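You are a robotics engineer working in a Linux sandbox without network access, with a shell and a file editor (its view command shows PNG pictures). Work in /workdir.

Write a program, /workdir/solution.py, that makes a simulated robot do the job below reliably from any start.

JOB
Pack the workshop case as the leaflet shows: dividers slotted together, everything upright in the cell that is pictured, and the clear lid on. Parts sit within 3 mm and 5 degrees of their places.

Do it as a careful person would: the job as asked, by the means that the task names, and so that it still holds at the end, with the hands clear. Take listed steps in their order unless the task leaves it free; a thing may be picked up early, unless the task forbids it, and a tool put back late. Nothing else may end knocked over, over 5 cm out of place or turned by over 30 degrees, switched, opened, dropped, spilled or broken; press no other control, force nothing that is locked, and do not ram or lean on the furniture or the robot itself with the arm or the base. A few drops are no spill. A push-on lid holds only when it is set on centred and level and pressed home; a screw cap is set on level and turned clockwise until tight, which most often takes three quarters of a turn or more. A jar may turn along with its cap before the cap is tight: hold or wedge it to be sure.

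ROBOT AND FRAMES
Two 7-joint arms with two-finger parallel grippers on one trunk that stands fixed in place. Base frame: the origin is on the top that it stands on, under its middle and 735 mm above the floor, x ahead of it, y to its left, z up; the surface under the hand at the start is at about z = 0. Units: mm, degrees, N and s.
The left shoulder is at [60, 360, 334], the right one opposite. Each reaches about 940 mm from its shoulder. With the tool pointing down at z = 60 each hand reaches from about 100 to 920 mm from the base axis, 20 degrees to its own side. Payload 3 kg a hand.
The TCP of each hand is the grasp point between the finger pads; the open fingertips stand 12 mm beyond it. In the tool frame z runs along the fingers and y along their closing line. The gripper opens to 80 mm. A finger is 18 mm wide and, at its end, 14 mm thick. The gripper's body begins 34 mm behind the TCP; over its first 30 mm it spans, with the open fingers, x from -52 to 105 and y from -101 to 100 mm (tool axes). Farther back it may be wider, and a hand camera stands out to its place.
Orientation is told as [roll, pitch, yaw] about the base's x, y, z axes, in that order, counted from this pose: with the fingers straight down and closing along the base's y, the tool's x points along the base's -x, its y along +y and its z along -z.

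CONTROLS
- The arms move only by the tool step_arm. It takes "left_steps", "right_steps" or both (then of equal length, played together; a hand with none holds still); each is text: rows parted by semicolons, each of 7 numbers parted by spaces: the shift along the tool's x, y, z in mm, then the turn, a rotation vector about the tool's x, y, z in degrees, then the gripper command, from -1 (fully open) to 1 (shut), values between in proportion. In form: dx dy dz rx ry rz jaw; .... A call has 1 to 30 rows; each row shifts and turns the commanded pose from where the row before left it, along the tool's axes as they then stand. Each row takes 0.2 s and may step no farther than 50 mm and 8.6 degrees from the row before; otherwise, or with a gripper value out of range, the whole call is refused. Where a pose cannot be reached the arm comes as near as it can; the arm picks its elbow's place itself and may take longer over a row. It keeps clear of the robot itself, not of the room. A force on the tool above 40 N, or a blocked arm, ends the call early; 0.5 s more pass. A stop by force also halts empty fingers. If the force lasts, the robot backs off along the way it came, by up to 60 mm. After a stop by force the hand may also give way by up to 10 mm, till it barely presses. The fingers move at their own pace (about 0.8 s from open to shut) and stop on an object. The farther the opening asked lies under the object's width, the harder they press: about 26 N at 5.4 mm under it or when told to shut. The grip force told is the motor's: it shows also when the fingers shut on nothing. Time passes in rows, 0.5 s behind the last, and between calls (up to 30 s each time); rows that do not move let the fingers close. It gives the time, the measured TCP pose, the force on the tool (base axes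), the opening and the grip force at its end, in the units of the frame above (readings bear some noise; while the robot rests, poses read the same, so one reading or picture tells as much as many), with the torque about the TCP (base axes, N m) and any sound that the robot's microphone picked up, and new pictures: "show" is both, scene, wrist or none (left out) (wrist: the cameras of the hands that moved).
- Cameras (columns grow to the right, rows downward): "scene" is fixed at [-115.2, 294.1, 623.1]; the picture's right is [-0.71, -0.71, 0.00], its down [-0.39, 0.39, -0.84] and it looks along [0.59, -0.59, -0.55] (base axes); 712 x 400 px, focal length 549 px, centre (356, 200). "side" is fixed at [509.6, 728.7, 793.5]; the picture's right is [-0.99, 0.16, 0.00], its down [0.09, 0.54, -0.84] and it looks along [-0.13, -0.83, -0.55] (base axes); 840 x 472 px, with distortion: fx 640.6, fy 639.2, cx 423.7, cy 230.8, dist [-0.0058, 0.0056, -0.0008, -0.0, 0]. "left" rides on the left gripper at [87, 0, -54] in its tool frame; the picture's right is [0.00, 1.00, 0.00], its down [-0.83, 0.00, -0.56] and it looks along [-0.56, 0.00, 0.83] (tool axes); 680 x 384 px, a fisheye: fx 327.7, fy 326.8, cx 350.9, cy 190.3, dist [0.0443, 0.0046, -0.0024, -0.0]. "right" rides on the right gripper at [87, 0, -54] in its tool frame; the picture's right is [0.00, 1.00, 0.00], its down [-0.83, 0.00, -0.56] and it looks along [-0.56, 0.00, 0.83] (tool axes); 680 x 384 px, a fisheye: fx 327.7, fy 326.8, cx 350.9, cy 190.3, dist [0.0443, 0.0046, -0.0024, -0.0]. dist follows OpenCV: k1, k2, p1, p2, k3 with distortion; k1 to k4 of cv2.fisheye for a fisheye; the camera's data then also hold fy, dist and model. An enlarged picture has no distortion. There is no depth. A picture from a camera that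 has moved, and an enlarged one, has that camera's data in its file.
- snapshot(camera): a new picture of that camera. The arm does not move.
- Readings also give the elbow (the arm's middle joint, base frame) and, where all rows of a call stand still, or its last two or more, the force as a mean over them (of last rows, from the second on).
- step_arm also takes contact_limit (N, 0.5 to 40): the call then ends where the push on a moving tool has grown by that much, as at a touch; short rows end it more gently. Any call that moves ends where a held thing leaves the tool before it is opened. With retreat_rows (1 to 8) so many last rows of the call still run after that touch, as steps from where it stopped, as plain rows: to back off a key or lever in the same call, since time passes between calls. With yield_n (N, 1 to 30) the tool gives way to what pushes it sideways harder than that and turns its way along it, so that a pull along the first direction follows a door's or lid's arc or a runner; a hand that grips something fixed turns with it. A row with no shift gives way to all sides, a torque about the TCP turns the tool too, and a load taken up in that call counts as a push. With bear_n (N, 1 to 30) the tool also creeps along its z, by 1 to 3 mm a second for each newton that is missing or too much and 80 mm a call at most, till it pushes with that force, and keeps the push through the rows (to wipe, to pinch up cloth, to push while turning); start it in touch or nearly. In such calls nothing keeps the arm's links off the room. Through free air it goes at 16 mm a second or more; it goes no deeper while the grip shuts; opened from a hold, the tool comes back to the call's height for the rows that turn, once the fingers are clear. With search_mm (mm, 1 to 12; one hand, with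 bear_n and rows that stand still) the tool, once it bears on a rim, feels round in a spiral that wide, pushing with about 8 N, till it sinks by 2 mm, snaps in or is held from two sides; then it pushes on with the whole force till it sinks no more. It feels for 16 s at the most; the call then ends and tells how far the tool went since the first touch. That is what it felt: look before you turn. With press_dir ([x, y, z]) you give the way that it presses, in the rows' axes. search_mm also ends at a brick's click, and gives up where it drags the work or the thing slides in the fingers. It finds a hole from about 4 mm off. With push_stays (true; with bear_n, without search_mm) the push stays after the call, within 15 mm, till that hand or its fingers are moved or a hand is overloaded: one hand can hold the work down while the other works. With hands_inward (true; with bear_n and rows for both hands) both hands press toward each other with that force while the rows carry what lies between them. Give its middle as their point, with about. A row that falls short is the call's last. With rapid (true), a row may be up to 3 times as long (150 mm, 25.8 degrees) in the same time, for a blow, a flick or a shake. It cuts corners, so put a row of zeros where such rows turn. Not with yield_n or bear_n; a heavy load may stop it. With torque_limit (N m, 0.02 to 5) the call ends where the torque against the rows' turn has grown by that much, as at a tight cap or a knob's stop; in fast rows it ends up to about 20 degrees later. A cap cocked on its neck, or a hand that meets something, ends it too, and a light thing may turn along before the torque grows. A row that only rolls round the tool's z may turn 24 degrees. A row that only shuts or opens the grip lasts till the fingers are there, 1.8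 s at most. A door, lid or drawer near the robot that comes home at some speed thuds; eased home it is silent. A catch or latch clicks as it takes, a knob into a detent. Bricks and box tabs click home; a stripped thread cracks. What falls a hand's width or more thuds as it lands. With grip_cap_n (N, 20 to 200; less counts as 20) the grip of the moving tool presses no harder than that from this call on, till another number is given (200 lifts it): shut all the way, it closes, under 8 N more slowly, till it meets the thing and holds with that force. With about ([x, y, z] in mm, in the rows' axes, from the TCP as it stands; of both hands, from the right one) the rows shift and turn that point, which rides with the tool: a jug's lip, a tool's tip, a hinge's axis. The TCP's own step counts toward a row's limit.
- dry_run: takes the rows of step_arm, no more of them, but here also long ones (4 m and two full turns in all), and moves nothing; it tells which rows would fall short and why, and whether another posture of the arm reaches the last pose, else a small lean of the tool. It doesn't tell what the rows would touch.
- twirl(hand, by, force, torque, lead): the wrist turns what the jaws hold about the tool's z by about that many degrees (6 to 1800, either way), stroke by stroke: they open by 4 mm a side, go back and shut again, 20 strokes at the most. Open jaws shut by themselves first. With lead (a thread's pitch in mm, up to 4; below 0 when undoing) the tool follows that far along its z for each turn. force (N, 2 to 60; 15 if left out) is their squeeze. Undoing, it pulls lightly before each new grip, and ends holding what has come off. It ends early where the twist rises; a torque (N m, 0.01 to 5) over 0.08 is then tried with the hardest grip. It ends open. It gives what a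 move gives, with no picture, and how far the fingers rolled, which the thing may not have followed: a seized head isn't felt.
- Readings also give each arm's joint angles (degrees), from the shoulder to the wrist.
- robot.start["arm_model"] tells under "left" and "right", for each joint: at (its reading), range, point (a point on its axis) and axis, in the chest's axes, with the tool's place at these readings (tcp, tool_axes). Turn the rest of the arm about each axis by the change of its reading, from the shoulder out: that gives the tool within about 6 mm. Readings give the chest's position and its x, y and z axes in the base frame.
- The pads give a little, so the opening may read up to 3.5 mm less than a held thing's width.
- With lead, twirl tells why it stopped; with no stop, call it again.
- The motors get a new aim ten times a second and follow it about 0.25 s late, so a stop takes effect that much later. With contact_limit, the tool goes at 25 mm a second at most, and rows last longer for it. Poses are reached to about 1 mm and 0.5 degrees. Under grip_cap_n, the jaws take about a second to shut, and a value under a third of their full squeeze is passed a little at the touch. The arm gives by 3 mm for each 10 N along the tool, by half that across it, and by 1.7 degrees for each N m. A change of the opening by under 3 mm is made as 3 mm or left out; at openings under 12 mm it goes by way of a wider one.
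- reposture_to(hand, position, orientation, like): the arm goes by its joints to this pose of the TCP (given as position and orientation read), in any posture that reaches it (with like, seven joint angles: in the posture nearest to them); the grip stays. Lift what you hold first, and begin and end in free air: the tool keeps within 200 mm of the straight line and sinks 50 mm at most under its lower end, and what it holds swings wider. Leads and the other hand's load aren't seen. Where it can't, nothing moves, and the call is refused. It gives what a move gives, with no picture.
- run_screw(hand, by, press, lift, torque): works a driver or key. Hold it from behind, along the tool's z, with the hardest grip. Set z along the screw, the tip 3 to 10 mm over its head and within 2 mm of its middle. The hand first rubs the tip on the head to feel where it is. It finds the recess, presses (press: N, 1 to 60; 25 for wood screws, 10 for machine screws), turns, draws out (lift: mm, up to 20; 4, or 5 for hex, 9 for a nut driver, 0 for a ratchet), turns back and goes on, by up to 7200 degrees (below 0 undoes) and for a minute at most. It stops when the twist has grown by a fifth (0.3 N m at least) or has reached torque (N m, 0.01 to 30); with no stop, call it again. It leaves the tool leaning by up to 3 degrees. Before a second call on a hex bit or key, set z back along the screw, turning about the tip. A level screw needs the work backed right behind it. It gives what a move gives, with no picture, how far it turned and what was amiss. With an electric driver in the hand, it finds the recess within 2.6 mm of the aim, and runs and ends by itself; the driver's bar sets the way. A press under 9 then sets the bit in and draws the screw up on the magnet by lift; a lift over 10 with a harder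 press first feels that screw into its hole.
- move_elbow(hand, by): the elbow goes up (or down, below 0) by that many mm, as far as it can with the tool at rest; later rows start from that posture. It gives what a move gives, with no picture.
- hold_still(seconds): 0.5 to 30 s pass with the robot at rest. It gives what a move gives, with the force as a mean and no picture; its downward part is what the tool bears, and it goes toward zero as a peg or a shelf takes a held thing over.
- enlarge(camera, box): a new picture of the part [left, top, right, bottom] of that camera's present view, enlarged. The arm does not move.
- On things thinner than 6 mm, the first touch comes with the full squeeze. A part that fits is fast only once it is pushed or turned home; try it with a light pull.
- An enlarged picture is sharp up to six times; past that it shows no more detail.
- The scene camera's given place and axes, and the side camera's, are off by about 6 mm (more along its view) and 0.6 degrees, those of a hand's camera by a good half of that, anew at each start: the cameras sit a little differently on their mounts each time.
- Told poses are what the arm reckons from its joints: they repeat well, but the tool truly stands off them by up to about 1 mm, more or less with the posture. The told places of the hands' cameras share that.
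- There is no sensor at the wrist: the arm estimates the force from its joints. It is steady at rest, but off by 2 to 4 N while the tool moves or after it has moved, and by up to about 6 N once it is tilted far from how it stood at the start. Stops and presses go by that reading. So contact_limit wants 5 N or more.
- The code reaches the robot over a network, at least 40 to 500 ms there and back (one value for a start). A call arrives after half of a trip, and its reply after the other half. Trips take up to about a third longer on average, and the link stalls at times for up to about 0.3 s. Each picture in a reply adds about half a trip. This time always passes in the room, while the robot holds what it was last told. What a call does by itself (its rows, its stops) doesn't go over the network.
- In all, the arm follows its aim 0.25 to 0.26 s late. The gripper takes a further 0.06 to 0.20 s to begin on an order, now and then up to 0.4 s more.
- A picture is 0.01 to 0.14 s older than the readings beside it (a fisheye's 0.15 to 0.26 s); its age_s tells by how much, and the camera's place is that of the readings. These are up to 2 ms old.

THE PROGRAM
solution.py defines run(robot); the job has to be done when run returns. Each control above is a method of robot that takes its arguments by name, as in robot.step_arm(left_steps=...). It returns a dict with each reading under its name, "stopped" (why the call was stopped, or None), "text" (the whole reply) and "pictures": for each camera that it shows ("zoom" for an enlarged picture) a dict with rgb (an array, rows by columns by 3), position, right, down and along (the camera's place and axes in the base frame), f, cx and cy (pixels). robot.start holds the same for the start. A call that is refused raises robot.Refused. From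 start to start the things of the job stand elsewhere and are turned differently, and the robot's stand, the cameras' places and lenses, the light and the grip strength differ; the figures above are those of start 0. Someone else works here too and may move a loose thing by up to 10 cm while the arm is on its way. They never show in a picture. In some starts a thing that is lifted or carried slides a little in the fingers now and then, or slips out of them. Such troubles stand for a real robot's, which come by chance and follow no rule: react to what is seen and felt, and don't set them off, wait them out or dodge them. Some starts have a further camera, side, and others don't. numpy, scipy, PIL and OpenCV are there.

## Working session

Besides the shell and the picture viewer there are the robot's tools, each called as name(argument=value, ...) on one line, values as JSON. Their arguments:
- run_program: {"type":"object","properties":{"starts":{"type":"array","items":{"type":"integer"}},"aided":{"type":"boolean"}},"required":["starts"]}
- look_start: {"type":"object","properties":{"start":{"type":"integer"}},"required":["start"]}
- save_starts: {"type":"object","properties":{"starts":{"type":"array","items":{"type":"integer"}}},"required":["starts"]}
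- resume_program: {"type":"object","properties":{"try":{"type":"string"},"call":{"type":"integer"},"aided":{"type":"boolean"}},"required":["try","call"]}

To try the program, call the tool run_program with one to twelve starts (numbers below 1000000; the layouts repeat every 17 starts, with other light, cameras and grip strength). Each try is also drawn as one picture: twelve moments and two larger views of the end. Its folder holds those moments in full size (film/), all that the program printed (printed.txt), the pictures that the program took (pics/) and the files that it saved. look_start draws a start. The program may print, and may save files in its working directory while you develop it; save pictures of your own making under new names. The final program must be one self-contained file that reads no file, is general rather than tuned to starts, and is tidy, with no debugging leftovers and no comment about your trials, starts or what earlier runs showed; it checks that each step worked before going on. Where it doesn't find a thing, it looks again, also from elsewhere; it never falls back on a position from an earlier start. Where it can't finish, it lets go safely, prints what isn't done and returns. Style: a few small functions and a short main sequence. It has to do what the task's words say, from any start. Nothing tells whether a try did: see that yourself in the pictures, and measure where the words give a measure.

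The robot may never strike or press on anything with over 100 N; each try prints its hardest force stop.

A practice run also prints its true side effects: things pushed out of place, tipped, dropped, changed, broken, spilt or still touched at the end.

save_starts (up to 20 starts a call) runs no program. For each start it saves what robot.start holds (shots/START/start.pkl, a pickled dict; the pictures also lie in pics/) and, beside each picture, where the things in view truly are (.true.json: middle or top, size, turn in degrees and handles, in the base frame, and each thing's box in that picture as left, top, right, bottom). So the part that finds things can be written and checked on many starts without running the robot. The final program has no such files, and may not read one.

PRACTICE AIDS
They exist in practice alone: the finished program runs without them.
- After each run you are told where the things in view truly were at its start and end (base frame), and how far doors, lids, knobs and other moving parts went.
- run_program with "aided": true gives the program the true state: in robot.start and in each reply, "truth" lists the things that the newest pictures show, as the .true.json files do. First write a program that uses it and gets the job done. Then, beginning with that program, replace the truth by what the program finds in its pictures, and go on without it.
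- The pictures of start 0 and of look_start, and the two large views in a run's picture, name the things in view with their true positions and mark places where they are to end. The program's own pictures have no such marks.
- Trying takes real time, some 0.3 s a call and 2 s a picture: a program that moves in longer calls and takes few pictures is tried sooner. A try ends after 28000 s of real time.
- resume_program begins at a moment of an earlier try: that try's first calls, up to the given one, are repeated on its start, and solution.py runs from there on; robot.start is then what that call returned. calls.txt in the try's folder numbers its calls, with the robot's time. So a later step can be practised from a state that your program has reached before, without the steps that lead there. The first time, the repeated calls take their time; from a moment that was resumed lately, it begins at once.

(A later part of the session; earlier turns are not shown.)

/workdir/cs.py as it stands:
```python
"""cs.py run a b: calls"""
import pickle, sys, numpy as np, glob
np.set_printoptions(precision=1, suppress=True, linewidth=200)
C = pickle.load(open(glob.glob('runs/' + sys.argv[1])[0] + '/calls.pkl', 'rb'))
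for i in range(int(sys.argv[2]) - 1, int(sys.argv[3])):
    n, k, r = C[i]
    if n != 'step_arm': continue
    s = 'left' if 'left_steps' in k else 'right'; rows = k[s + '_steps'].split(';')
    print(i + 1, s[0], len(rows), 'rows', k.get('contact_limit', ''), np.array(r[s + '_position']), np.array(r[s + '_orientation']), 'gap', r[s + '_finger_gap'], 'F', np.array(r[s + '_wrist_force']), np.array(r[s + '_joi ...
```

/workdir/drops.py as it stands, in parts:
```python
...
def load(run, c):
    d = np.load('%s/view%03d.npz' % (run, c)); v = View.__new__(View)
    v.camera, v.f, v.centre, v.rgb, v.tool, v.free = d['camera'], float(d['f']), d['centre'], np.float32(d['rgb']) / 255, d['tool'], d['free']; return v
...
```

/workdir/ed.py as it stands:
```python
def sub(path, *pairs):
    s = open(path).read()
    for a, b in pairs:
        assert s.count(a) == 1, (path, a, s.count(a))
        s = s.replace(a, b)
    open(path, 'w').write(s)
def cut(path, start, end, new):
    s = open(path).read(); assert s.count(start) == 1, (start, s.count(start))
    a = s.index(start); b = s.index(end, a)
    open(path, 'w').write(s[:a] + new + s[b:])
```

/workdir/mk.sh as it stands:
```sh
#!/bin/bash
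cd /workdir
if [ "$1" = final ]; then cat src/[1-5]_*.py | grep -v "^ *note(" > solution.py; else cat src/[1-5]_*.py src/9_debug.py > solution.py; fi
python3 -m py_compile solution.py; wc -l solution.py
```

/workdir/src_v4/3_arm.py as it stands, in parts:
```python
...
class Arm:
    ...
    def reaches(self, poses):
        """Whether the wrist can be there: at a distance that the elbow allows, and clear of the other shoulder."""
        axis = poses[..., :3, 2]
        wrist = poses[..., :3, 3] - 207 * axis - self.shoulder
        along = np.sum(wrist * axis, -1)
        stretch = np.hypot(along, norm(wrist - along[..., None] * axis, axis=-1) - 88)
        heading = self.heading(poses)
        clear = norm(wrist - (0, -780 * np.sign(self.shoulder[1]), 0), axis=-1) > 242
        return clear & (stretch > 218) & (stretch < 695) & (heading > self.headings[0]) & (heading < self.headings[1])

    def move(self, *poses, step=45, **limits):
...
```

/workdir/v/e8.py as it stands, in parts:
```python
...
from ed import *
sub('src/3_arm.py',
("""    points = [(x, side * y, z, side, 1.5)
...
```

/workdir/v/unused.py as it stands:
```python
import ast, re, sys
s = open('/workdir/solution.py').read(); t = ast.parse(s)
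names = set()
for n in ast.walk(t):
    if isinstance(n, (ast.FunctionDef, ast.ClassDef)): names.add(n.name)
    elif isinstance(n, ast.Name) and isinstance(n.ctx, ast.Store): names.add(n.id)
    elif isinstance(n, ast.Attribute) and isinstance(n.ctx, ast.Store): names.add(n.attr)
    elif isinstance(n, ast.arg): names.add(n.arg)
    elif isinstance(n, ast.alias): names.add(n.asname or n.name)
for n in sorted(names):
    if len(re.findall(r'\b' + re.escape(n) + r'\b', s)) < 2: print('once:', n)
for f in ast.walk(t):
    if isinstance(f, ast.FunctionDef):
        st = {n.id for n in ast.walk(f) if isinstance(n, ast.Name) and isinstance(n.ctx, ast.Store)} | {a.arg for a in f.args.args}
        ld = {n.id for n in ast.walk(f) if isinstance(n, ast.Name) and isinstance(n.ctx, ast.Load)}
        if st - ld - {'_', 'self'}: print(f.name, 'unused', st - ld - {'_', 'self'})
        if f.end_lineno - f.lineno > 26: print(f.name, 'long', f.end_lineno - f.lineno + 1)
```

```bash
cd /workdir && python3 cs.py 045_start1 176 208 j; python3 - <<'E'
import pickle
C=pickle.load(open('runs/045_start1/calls.pkl','rb'))
for i in (183,184,185,186,200,201,202,203):
    n,k,r=C[i]; print(i+1,n,r.get('left_elbow'), r['text'][:300].replace('\n',' | '))
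C=pickle.load(open('runs/045_start0/calls.pkl','rb'))
for i in (244,245,246,247):
    n,k,r=C[i]; print(i+1,n,{a:(b if a!='right_steps' else b[:100]) for a,b in k.items()}, r['text'][:500].replace('\n',' | '))
E
python3 cs.py 045_start0 237 250
```

```text
177 r 13 rows  [ 421.1 -539.3  450.6] [-0.1  0.1  0. ] gap 20.0 F [-0.3  1.8 -3.4] [-10. -29. -13. 129.  -6.  79. -20.] 
178 l 19 rows  [ 237.5 -337.7  118.2] [ 0.  23.9 10. ] gap 40.5 F [0.  0.  2.4] [51. 51. 26. 80.  4. 57. 77.] 
179 l 1 rows  [ 237.9 -337.5  113.4] [ 0.  23.9 10.5] gap 40.5 F [-0.4  0.3  2.6] [51. 51. 26. 80.  4. 56. 78.] 
180 l 8 rows 7 [ 237.6 -339.    77.4] [ 0.  23.9 10. ] gap 40.5 F [ 0.4 -1.5  1.2] [52. 55. 26. 79.  3. 54. 76.] 
181 l 12 rows 7 [ 238. -338.   65.] [ 0.1 23.9 10.5] gap 40.5 F [0.5 0.4 1.6] [52. 56. 25. 79.  3. 53. 76.] 
182 l 1 rows  [ 237.8 -338.    64.9] [ 0.1 23.9 10.5] gap 27.3 F [0.5 0.4 1.6] [52. 56. 25. 79.  3. 53. 76.] 
184 l 3 rows  [ 237.6 -336.7  165.9] [ 0.1 23.9 10.5] gap 27.3 F [-0.1 -0.2  1. ] [51. 46. 27. 80.  5. 60. 78.] 
185 l 30 rows  [ 321.9 -193.7  197. ] [   0.6   42.2 -172.2] gap 27.3 F [-0.1  3.7  0.3] [ 40.  25.  36. 115. -69.  62. -54.] 
186 l 12 rows  [ 313.1 -201.5  192.8] [   0.8   42.9 -179.6] gap 27.3 F [-1.   3.2  0.8] [119.  28. -49. 121. -38.  34. -73.] 
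187 l 12 rows  [ 264.6 -208.2  147.1] [  3.1  46.1 148.6] gap 27.3 F [-1.6  0.7  2.6] [133.  47. -69. 126. -70. -10. -53.] 
188 l 1 rows  [ 264.6 -208.3  147.1] [  3.1  46.2 148.7] gap 27.3 F [-1.4  0.2  2.1] [133.  47. -69. 126. -70. -10. -53.] 
189 r 1 rows  [ 421.1 -539.1  450.4] [-0.1  0.1  0. ] gap 20.0 F [-1.2  1.9 -3.4] [-10. -29. -13. 130.  -6.  79. -20.] 
190 l 22 rows  [400.2 250.  360.1] [  0.   -0.2 -89.9] gap 27.3 F [-0.6 -0.1  1.6] [ 78. -56. -48. 145. -38.  82. -37.] 
191 r 8 rows  [ 424.1 -539.7  309.7] [-0.1 28.  -0.2] gap 20.0 F [-1.8  2.4 -2.5] [-10.  -7. -11. 128. -11.  86. -17.] 
194 r 8 rows  [ 424.7 -370.7  310.3] [ 0.2 28.1  0. ] gap 20.0 F [-2.2  1.2 -2.9] [ -1. -12.  -1. 133.  -1.  87.  -1.] 
197 r 8 rows  [ 425.  -199.1  309.5] [-0.2 28.1 -0.1] gap 20.0 F [-2.7  1.  -2.8] [  9.  -8.  10. 129.  10.  86.  16.] 
200 r 13 rows  [ 420.9 -541.2  450.1] [ 0.1 -0.2 -0.1] gap 20.0 F [-1.6  1.8 -4.6] [ -8. -30. -15. 130.  -8.  79. -19.] 
201 l 29 rows  [ 183.1 -220.9   69.6] [ 0.5 51.9 91. ] gap 27.3 F [-0.2 -1.5  4. ] [  12.   60.   57.  121. -164.   22.  -72.] 
202 l 9 rows 7 [ 183.2 -221.    26.4] [ 0.5 51.8 91. ] gap 27.3 F [-1.4 -0.7  4.1] [   8.   74.   58.  119. -164.   26.  -86.] 
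203 l 11 rows 7 [ 187.3 -224.8   24.6] [-0.3 52.2 90.5] gap 27.2 F [-2.3 -0.9  4. ] [   7.   76.   59.  118. -164.   26.  -89.] stopped in row 8 (left hand): the arm was blocked (forearm o
204 l 1 rows  [ 187.1 -224.9   24.6] [-0.4 52.3 90.4] gap 35.2 F [-2.3 -0.9  4.1] [   7.   76.   59.  118. -164.   26.  -89.] 
206 l 2 rows  [ 186.3 -224.4   74. ] [-0.2 52.2 90.6] gap 35.2 F [-1.6 -0.7  2.6] [   5.   69.   62.  122. -158.   25.  -89.] 
207 l 29 rows  [401.3 249.3 360.1] [ -0.3   0.  -90. ] gap 35.2 F [-0.8  0.4  0.2] [-93.  65. 128. 144. -45.  90. -30.] 
184 step_arm [208.0, 120.0, 498.0] t: 430.1 | left_position: [237.6, -336.7, 165.9] | left_orientation: [0.1, 23.9, 10.5] | left_wrist_force: [-0.1, -0.2, 1.0] | left_ft_torque: [-0.13, 0.14, -0.18] | left_finger_gap: 27.3 | left_finger_force: 24.0 | left_joint angles: [50.9, 46.4, 26.7, 80.4, 5.2, 60.4, 78.4] | left_elbow: [208.0, 120.0, 498.0] | rig
185 step_arm [176.0, 197.0, 591.9] t: 436.6 | left_position: [321.9, -193.7, 197.0] | left_orientation: [0.6, 42.2, -172.2] | left_wrist_force: [-0.1, 3.7, 0.3] | left_ft_torque: [-0.13, 0.06, -0.21] | left_finger_gap: 27.3 | left_finger_force: 23.3 | left_joint angles: [40.5, 25.1, 36.4, 114.6, -69.2, 62.5, -54.1] | left_elbow: [176.0, 197.0, 591.9
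186 step_arm [19.1, 156.0, 586.3] t: 439.8 | left_position: [313.1, -201.5, 192.8] | left_orientation: [0.8, 42.9, -179.6] | left_wrist_force: [-1.0, 3.2, 0.8] | left_ft_torque: [-0.03, 0.1, -0.32] | left_finger_gap: 27.3 | left_finger_force: 24.2 | left_joint angles: [118.9, 28.5, -49.2, 120.6, -38.3, 33.5, -73.0] | left_elbow: [19.1, 156.0, 586.3
187 step_arm [-54.0, 123.2, 528.2] t: 441.6 | left_position: [264.6, -208.2, 147.1] | left_orientation: [3.1, 46.1, 148.6] | left_wrist_force: [-1.6, 0.7, 2.6] | left_ft_torque: [0.34, 0.01, 0.08] | left_finger_gap: 27.3 | left_finger_force: 24.4 | left_joint angles: [132.8, 47.1, -69.3, 126.3, -70.5, -10.0, -53.4] | left_elbow: [-54.0, 123.2, 528.2
201 step_arm [334.9, 232.0, 455.0] t: 480.8 | left_position: [183.1, -220.9, 69.6] | left_orientation: [0.5, 51.9, 91.0] | left_wrist_force: [-0.2, -1.5, 4.0] | left_ft_torque: [0.34, 0.02, -0.07] | left_finger_gap: 27.3 | left_finger_force: 23.7 | left_joint angles: [11.8, 59.7, 57.2, 120.6, -164.0, 21.6, -72.4] | left_elbow: [334.9, 232.0, 455.0] | 
202 step_arm [363.8, 249.0, 380.0] t: 483.4 | left_position: [183.2, -221.0, 26.4] | left_orientation: [0.5, 51.8, 91.0] | left_wrist_force: [-1.4, -0.7, 4.1] | left_ft_torque: [0.25, -0.06, 0.1] | left_finger_gap: 27.3 | left_finger_force: 24.1 | left_joint angles: [7.5, 73.9, 58.2, 118.7, -163.9, 25.7, -86.3] | left_elbow: [363.8, 249.0, 380.0] | ri
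203 step_arm [365.9, 252.9, 370.1] t: 485.7 | left_position: [187.3, -224.8, 24.6] | left_orientation: [-0.3, 52.2, 90.5] | left_wrist_force: [-2.3, -0.9, 4.0] | left_ft_torque: [0.43, -0.19, 0.21] | left_finger_gap: 27.2 | left_finger_force: 24.0 | left_joint angles: [6.8, 75.8, 58.7, 117.9, -163.8, 26.1, -88.7] | left_elbow: [365.9, 252.9, 370.1] | 
204 step_arm [365.9, 252.9, 370.1] t: 486.9 | left_position: [187.1, -224.9, 24.6] | left_orientation: [-0.4, 52.3, 90.4] | left_wrist_force: [-2.3, -0.9, 4.1] | left_mean force: [-2.36, -0.9, 4.08] | left_ft_torque: [0.44, -0.17, 0.2] | left_finger_gap: 35.2 | left_finger_force: 0.2 | left_joint angles: [6.7, 75.9, 58.8, 118.0, -164.0, 26.2, -88.6]
245 step_arm {'right_steps': '0.000 0.000 0.000 0.000 0.000 0.000 1.000;0.000 0.000 0.000 0.000 -0.000 -0.000 1.000;3.968 8.195 2.'} t: 518.2 | left_position: [399.3, 250.5, 360.2] | left_orientation: [-0.1, -0.1, -89.8] | left_wrist_force: [-0.6, 0.4, 1.1] | left_ft_torque: [-0.19, -0.02, -0.04] | left_finger_gap: 43.9 | left_finger_force: 0.1 | left_joint angles: [-14.8, -40.8, 28.1, 147.6, 19.2, 70.7, -89.1] | left_elbow: [-75.9, 284.0, 621.1] | right_position: [257.9, -186.1, 74.9] | right_orientation: [0.1, 15.8, 89.5] | right_wrist_force: [-0.2, -0.6, -0.3] | right_ft_torque: [-0.03, -0.09, 0.19] | right_finger_gap: 26.9 | right_finger_force: 26.3
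246 step_arm {'right_steps': '-1.241 0.028 4.783 0.004 0.011 0.026 1.000;-1.242 0.028 4.782 0.004 0.011 0.026 1.000;-1.243 0.029 4', 'contact_limit': 7} t: 520.8 | left_position: [399.3, 250.4, 360.2] | left_orientation: [-0.1, -0.1, -89.8] | left_wrist_force: [-0.5, 0.4, 1.2] | left_ft_torque: [-0.16, -0.02, -0.02] | left_finger_gap: 43.9 | left_finger_force: 0.0 | left_joint angles: [-14.7, -40.7, 28.1, 147.6, 19.2, 70.7, -89.1] | left_elbow: [-75.9, 284.0, 621.1] | right_position: [257.6, -188.8, 29.8] | right_orientation: [0.1, 15.9, 89.1] | right_wrist_force: [-0.5, 0.8, -0.2] | right_ft_torque: [-0.08, 0.07, 0.11] | right_finger_gap: 26.9 | right_finger_force: 26.1 | r
247 step_arm {'right_steps': '-0.409 0.004 0.863 0.013 0.000 -0.013 1.000;-0.409 0.004 0.863 0.013 0.000 -0.013 1.000;-0.409 0.004', 'contact_limit': 7} t: 523.5 | left_position: [399.3, 250.4, 360.2] | left_orientation: [-0.1, -0.1, -89.8] | left_wrist_force: [-0.8, 0.7, 0.9] | left_ft_torque: [-0.15, -0.07, -0.05] | left_finger_gap: 43.9 | left_finger_force: 0.0 | left_joint angles: [-14.7, -40.7, 28.1, 147.6, 19.2, 70.7, -89.1] | left_elbow: [-75.9, 284.0, 621.1] | right_position: [257.6, -187.6, 22.3] | right_orientation: [0.1, 15.9, 89.1] | right_wrist_force: [-0.4, 1.2, -0.1] | right_ft_torque: [-0.32, -0.13, 0.15] | right_finger_gap: 26.9 | right_finger_force: 25.6 | 
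248 step_arm {'right_steps': '0.000 0.000 0.000 0.000 0.000 0.000 0.125'} t: 525.3 | left_position: [399.3, 250.4, 360.1] | left_orientation: [-0.1, -0.1, -89.8] | left_wrist_force: [-0.7, 0.7, 0.9] | left_mean force: [-0.63, 0.71, 0.85] | left_ft_torque: [-0.17, -0.09, -0.05] | left_finger_gap: 43.9 | left_finger_force: 0.0 | left_joint angles: [-14.7, -40.7, 28.1, 147.6, 19.2, 70.7, -89.1] | left_elbow: [-75.9, 284.0, 621.1] | right_position: [257.6, -187.6, 22.1] | right_orientation: [0.1, 15.9, 89.1] | right_wrist_force: [-0.5, 1.1, 0.0] | right_mean force: [-0.45, 1.14, -0.12] | right_ft_to
238 r 9 rows  [ 311.  -286.4  105.8] [ 0.1 16.3 -0.2] gap 40.0 F [-1.3  1.2 -0.6]  
239 r 1 rows  [ 312.1 -285.8  100.9] [ 0.  15.8 -0.6] gap 40.0 F [-1.5  1.9  0. ]  
240 r 8 rows 7 [ 311.9 -285.8   63.2] [ 0.  15.9 -0.6] gap 40.0 F [-2.   2.1  1. ]  
241 r 11 rows 7 [ 311.3 -285.4   56. ] [ 0.  15.9 -0.5] gap 40.0 F [-0.1  1.9  2.6]  stopped in row 11 (right hand): the force on the tool change
242 r 1 rows  [ 311.3 -285.4   56. ] [ 0.  15.9 -0.5] gap 26.9 F [-0.1  1.9  1.9]  
244 r 3 rows  [ 311.6 -285.5  155.9] [ 0.  16.2 -0.1] gap 26.9 F [-1.   0.4 -0.6]  
245 r 16 rows  [ 257.9 -186.1   74.9] [ 0.1 15.8 89.5] gap 26.9 F [-0.2 -0.6 -0.3]  
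246 r 9 rows 7 [ 257.6 -188.8   29.8] [ 0.1 15.9 89.1] gap 26.9 F [-0.5  0.8 -0.2]  
247 r 11 rows 7 [ 257.6 -187.6   22.3] [ 0.1 15.9 89.1] gap 26.9 F [-0.4  1.2 -0.1]  stopped in row 10 (right hand): the force on the tool passed
248 r 1 rows  [ 257.6 -187.6   22.1] [ 0.1 15.9 89.1] gap 34.9 F [-0.5  1.1  0. ]  
250 r 2 rows  [ 257.4 -187.6   72.1] [ 0.1 15.8 89.2] gap 34.9 F [0.2 1.3 0.6]  
```

```bash
cd /workdir && grep -h "^pick.* left yaw" runs/0[34]*/log.txt | sed -E 's/.*\] (.*) left yaw (-?[0-9]+) lean (-?[0-9]+).*/\3 \2 \1/' | awk '{k=$1" "int($2/30)*30" "$3" "$4; c[k]++} END{for(k in c) print k, c[k]}' | sort -n -k1,1 -k2,2 | awk '$1>=28'; grep -l "leant" runs/0[234]*/log.txt; grep -h "leant" runs/0[234]*/log.txt | cut -c1-150 | head -30
```

```text
28 0 short divider 2
32 -240 pin tub 1
32 30 red roll 1
52 -270 timer  1
52 -60 red roll 1
52 0 short divider 1
52 0 timer  1
runs/030_start3/log.txt
runs/045_start1/log.txt
   !text call 458 the right forearm leant on something, up to 26 N
   !text call 459 the right forearm leant on something, up to 31 N
   !text call 460 the right forearm leant on something, up to 30 N
   !text call 462 the right forearm leant on something, up to 30 N
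   !text call 203 the left forearm leant on something, up to 44 N
   !text call 204 the left forearm leant on something, up to 10 N
   !text call 205 the left forearm leant on something, up to 10 N
   !text call 206 the left forearm leant on something, up to 10 N
```

```bash
cd /workdir && cat mc.py | head -60; cat v/fin.py; ls runs/045_start1 | grep -v view | head -20
```

```text
"""offline planner check: mc.py [n seed]"""
import time, sys, pickle, random
exec(''.join(open(f'src/{n}.py').read() for n in ('1_things', '2_vision', '3_arm', '4_plan', '5_job')))
note = lambda *a: None
class Rb:
    class Refused(Exception): pass
START = pickle.load(open('shots/0/start.pkl', 'rb'))
B = {0: (307, -370, 0), 1: (250, -363, 1), 2: (287, -369, 1.3), 3: (298, -374, 1.6), 4: (263, -375, 1.9), 5: (290, -375, .9)}
LF = {0: (544, -371, 0), 1: (521, -373, 5.5), 2: (545, -370, 0), 3: (545, -370, 0), 4: (527, -362, -2), 5: (546, -393, 0)}
N = dict(zip(['case', 'long divider', 's0', 's1', 's2', 'pink cube', 'yellow cube', 'green cube', 'blue cube', 'timer', 'pin tub', 'red roll', 'magnet tub', 'green roll', 'lid'],
 [(307,-370,90),(402,-205,0),(457,-105,0),(457,-155,0),(322,-155,0),(492,-550,0),(327,-632,0),(242,-550,0),(492,-632,0),(327,-550,-90),(409,-632,0),(409,-550,0),(232,-102,0),(242,-632,0),(467,-370,-90)]))
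FAKE = View.__new__(View); FAKE.camera = frame(300, -370, 500) @ DOWN; FAKE.f = 300; FAKE.centre = np.array([300, 300]); FAKE.rgb = np.ones((600, 600, 3), np.float32)
class Sim(Job):
    def use(s, arm): pass
    def withdraw(s): pass
    def survey(s): pass
    def draw_case(s, arm, start, shift):
        s.locate(s.case, s.case.pose @ frame(y=shift)); s.out.append("DRAW %s %d" % (arm.side, shift))
    def pick(s, part, plan):
        if s.tick(part): raise Trouble('moved')
        arm = plan.arm; arm.pose = part.pose @ frame(yaw=plan.twist) @ plan.grip; arm.load = part; arm.grip = inv(plan.grip)
        s.out.append('%s %s ψ%.0f θ%.0f' % (part.name[:7], arm.side[0], arm.heading(arm.pose), figures(arm.pose @ DOWN)[4]))
    def put_in(s, arm, turn, drop):
        if s.tick(s.case): raise Trouble('case moved')
        p = arm.load; p.pose = s.case.pose @ p.place @ turn; s.packed.append(p); arm.load = None
        s.out[-1] += '→%.0f d%.0f' % (arm.heading(p.pose @ inv(arm.grip)), drop)
    def set_down(s, arm, spots=()):
        part = arm.load
        if part.thin: s.out.append('DIVIDER DOWN'); raise RuntimeError('divider')
        for spot in chain(spots, s.free_spots(part)):
            turn, drop = plan_release(arm, spot, s.obstacles()) or (None, np.inf)
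            if drop < 3: part.pose = spot @ turn; arm.load = None; s.out[-1] += '→ASIDE%s' % spot[:2, 3].round(); return
        raise Trouble('no room')
    def tick(s, nxt):
        s.n += 1
        if s.n != s.when: return
        for _ in range(300):
            th = random.choice([nxt] * 20 + [s.case] + [t for t in s.loose() if not t.thin])
            if th.thin: continue
            a, d = random.uniform(0, 6.283), random.uniform(28, 100)
            pose = frame(d * np.cos(a), d * np.sin(a)) @ th.pose @ frame(yaw=random.uniform(-s.turn, s.turn) * (1 if th.small else .3))
            g = np.array(list(product(np.linspace(-.5, .5, 60) * (th.size[0] + 10), np.linspace(-.5, .5, 30) * (th.size[1] + 10), [0]))); g = apply(pose, g)
            loc = apply(inv(s.board), g)
            if np.any(np.abs(loc[:, 0] - 60) > 175) or np.any(np.abs(loc[:, 1]) > 320): continue
            if any(np.any(depth_inside((0, 0, *o.size[:2], 0, 0, 0), o.pose, g)[0] >= 0) for o in [s.case] + s.loose() if o is not th): continue
            if np.any(depth_inside(s.leaflet.blocks[0], s.leaflet.pose, g)[0] >= 0): continue
            s.locate(th, pose); s.out.append('<%s to %s>' % (th.name, figures(pose)[[0, 1, 5]].round())); return True
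def setup(lay, when):
    rb = Rb(); rb.start = START; j = Sim(rb); j.out = []; j.n = 0; j.when = when; k = 0; j.turn = 15
    j.board = frame(*B[lay][:2], yaw=B[lay][2])
    for th in [j.case] + j.parts:
        n = N[th.name] if th.name in N else N['s%d' % k]; k += th.name not in N
        th.pose = j.board @ frame(n[0] - 307, n[1] + 370, 8 + th.size[2], yaw=n[2] + 180 * (th is j.case))
    j.leaflet.pose = frame(*LF[lay][:2], yaw=LF[lay][2]); j.take_stock(FAKE)
    return j
def finish(j):
    import io, contextlib
    for p in j.parts:
        f = io.StringIO()
        try:
"""final true offsets of the parts in aided runs, and when each moved after it was packed"""
import glob, pickle, sys, collections, numpy as np
P = {'pink': (-84, 28), 'yellow': (-28, 28), 'green note': (28, 28), 'blue note': (84, 28), 'pin tub': (-84, -28), 'timer': (-28, -28), 'red sticker': (28, -28), 'green sticker': (28, -28), 'magnet': (84, -28)}
R = collections.defaultdict(list)
for g in sys.argv[1:]:
  for run in sorted(glob.glob('runs/' + g)):
    try: C = pickle.load(open(run + '/calls.pkl', 'rb')); LOG = pickle.load(open(run + '/log.pkl', 'rb'))
    except Exception: continue
    T = {}
    for n, k, r in C:
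        t = r.get('truth')
        if t and n == 'enlarge':
            for x in (t['things'] if isinstance(t, dict) else t): T[x['name']] = x
    if 'clear lid' not in T or abs(T['clear lid']['centre'][2] - 63) > 1: continue
    yaw = np.mean([np.arctan2(x['pose'][1, 0], x['pose'][0, 0]) % np.pi - np.pi for x in LOG if x['name'] == 'case'][-2:])
    c = np.mean([T[k]['centre'][:2] for k in ('workshop case', 'clear lid')], 0)
    rot = np.array([[np.cos(yaw), np.sin(yaw)], [-np.sin(yaw), np.cos(yaw)]])
    for k, p in P.items():
        x = next(v for n, v in T.items() if n.startswith(k))
        R[k].append((rot @ (x['centre'][:2] - c) - p, run[5:]))
for k, v in R.items():
    V = np.array([x[0] for x in v]); d = np.hypot(*V.T)
    print('%-14s n %2d mean %s sd %s max %.1f' % (k, len(v), V.mean(0).round(1), V.std(0).round(1), d.max()), [(x[0].round(1).tolist(), x[1]) for x in v if np.hypot(*x[0]) > 2.3])
calls.pkl
calls.txt
film
film.png
hunts.pkl
log.pkl
log.txt
pics
printed.txt
solution.py
```

```bash
cd /workdir && rm -rf src_v5 && cp -r src src_v5 && python3 - <<'E'
from ed import sub
sub('src/3_arm.py',
("""        \"\"\"Whether the wrist can be there: at a distance that the elbow allows, and clear of the other shoulder.\"\"\"
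""", """        \"\"\"Whether the wrist can be there: at a distance that the elbow allows, clear of the other shoulder,
        and on the left high enough for the forearm to pass over the workplace next to this one.\"\"\"
"""),
("""        clear = norm(wrist - (0, -780 * np.sign(self.shoulder[1]), 0), axis=-1) > 242
""", """        clear = norm(wrist - (0, -780 * np.sign(self.shoulder[1]), 0), axis=-1) > 242
        clear &= (self.side == 'right') | (wrist[..., 2] + self.shoulder[2] > 175)
"""))
E
sed -n 60,90p mc.py; (time python3 mc.py) 2>&1 | cut -c1-330 | tail -20
```

```text
        try:
            with contextlib.redirect_stdout(f): ok = j.pack(p)
        except RuntimeError: ok = False
        if not ok: j.out.append('FAIL ' + f.getvalue()[-100:]); return False, j.out
    return True, j.out
if __name__ == '__main__':
    if len(sys.argv) == 1:
        for lay in range(6):
            t0 = time.time(); ok, out = finish(setup(lay, -5)); print(lay, ok, '; '.join(out), '%.0fs' % (time.time() - t0))
        j = setup(1, -5); y = j.parts[5]; y.pose = frame(291, -617, 54, yaw=1); t0 = time.time(); ok, out = finish(j); print('deadlock', ok, '; '.join(out), '%.0fs' % (time.time() - t0))
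    else:
        random.seed(int(sys.argv[2])); bad = 0
        for i in range(int(sys.argv[1])):
            lay = random.choice([0] * 6 + [1, 2, 3, 4, 5]); t0 = time.time(); ok, out = finish(setup(lay, random.choice(range(1, 29))))
            if not ok or time.time() - t0 > 25: bad += not ok; print(i, 'L', lay, ok, [o for o in out if o[0] == '<'], out[-3:], '%.0fs' % (time.time() - t0), flush=True)
        print('bad', bad)
0 True long di l ψ-180 θ16→-270 d0; short d r ψ0 θ16→-0 d0; short d r ψ0 θ16→-0 d0; short d r ψ0 θ16→-0 d0; pink cu r ψ0 θ16→-0 d0; yellow  r ψ90 θ36→90 d0; green c r ψ0 θ16→-0 d16; blue cu r ψ-90 θ0→ASIDE[ 497. -619.]; blue cu r ψ-90 θ4→-0 d16; pin tub r ψ60 θ36→15 d0; timer r ψ0 θ24→-0 d18; red rol r ψ0 θ24→-0 d28; magnet  r ψ
1 True DRAW right 25; long di l ψ-179 θ16→-269 d0; short d r ψ1 θ16→1 d0; short d r ψ1 θ16→1 d0; short d r ψ1 θ16→1 d0; pink cu r ψ1 θ16→1 d0; yellow  r ψ-89 θ0→ASIDE[ 423. -554.]; yellow  r ψ91 θ20→1 d16; green c r ψ1 θ32→1 d16; blue cu r ψ91 θ28→-89 d0; pin tub r ψ61 θ28→31 d1; timer r ψ1 θ32→1 d16; red rol r ψ1 θ32→1 d28; mag
2 True long di l ψ-179 θ16→-269 d0; short d r ψ1 θ16→1 d0; short d r ψ1 θ16→1 d0; short d r ψ1 θ16→1 d0; pink cu r ψ1 θ16→1 d0; yellow  r ψ91 θ32→1 d16; green c r ψ1 θ20→1 d16; blue cu r ψ84 θ28→-89 d0; pin tub r ψ61 θ32→31 d1; timer r ψ1 θ28→1 d18; red rol r ψ1 θ28→1 d28; magnet  r ψ1 θ24→1 d0; green r r ψ46 θ44→46 d9; lid l ψ-
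3 True long di l ψ-178 θ16→-268 d0; short d r ψ2 θ16→2 d0; short d r ψ2 θ16→2 d0; short d r ψ2 θ16→2 d0; pink cu r ψ2 θ16→2 d0; yellow  r ψ92 θ36→2 d16; green c r ψ2 θ16→2 d16; blue cu r ψ-88 θ0→ASIDE[ 480. -637.]; blue cu r ψ92 θ40→-88 d0; pin tub r ψ62 θ36→17 d0; timer r ψ2 θ28→2 d18; red rol r ψ-13 θ24→-13 d28; magnet  r ψ-28
4 True DRAW right 22; long di l ψ-178 θ16→-268 d0; short d r ψ2 θ16→2 d0; short d r ψ2 θ16→2 d0; short d r ψ2 θ16→2 d0; pink cu r ψ2 θ16→2 d0; yellow  r ψ85 θ32→2 d16; green c r ψ2 θ28→2 d16; blue cu r ψ92 θ36→-88 d0; pin tub r ψ62 θ36→17 d0; timer r ψ2 θ28→2 d18; red rol r ψ2 θ28→2 d28; magnet  r ψ2 θ24→2 d0; green r r ψ-88 θ0→
5 True long di l ψ-179 θ16→-269 d0; short d r ψ1 θ16→1 d0; short d r ψ1 θ16→1 d0; short d r ψ1 θ16→1 d0; pink cu r ψ1 θ16→1 d0; yellow  r ψ91 θ36→1 d15; green c r ψ1 θ20→1 d16; blue cu r ψ-89 θ0→ASIDE[ 475. -625.]; blue cu r ψ98 θ24→-89 d0; pin tub r ψ61 θ36→16 d0; timer r ψ1 θ28→1 d18; red rol r ψ1 θ28→1 d28; magnet  r ψ1 θ24→1
deadlock True DRAW right 25; long di l ψ-179 θ16→-269 d0; short d r ψ1 θ16→1 d0; short d r ψ1 θ16→1 d0; short d r ψ1 θ16→1 d0; pink cu r ψ1 θ16→1 d0; pin tub r ψ46 θ48→ASIDE[ 363. -626.]; yellow  r ψ84 θ16→1 d16; green c r ψ1 θ32→1 d16; blue cu r ψ91 θ28→-89 d0; pin tub r ψ61 θ32→31 d1; timer r ψ1 θ32→1 d16; red rol r ψ1 θ32→1 d

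real	1m45.622s
user	1m40.889s
sys	0m4.371s
```

```bash
cd /workdir && ./mk.sh final && python3 v/unused.py; awk 'length>120' solution.py; grep -n "note\b\|DEBUG\|truth\|open(" solution.py; cp solution.py v/final_046.py
```

```text
1414 solution.py
plan_grip long 32
put_in long 31
1050:        """Look the whole board over and note where everything is. Returns the views."""
```

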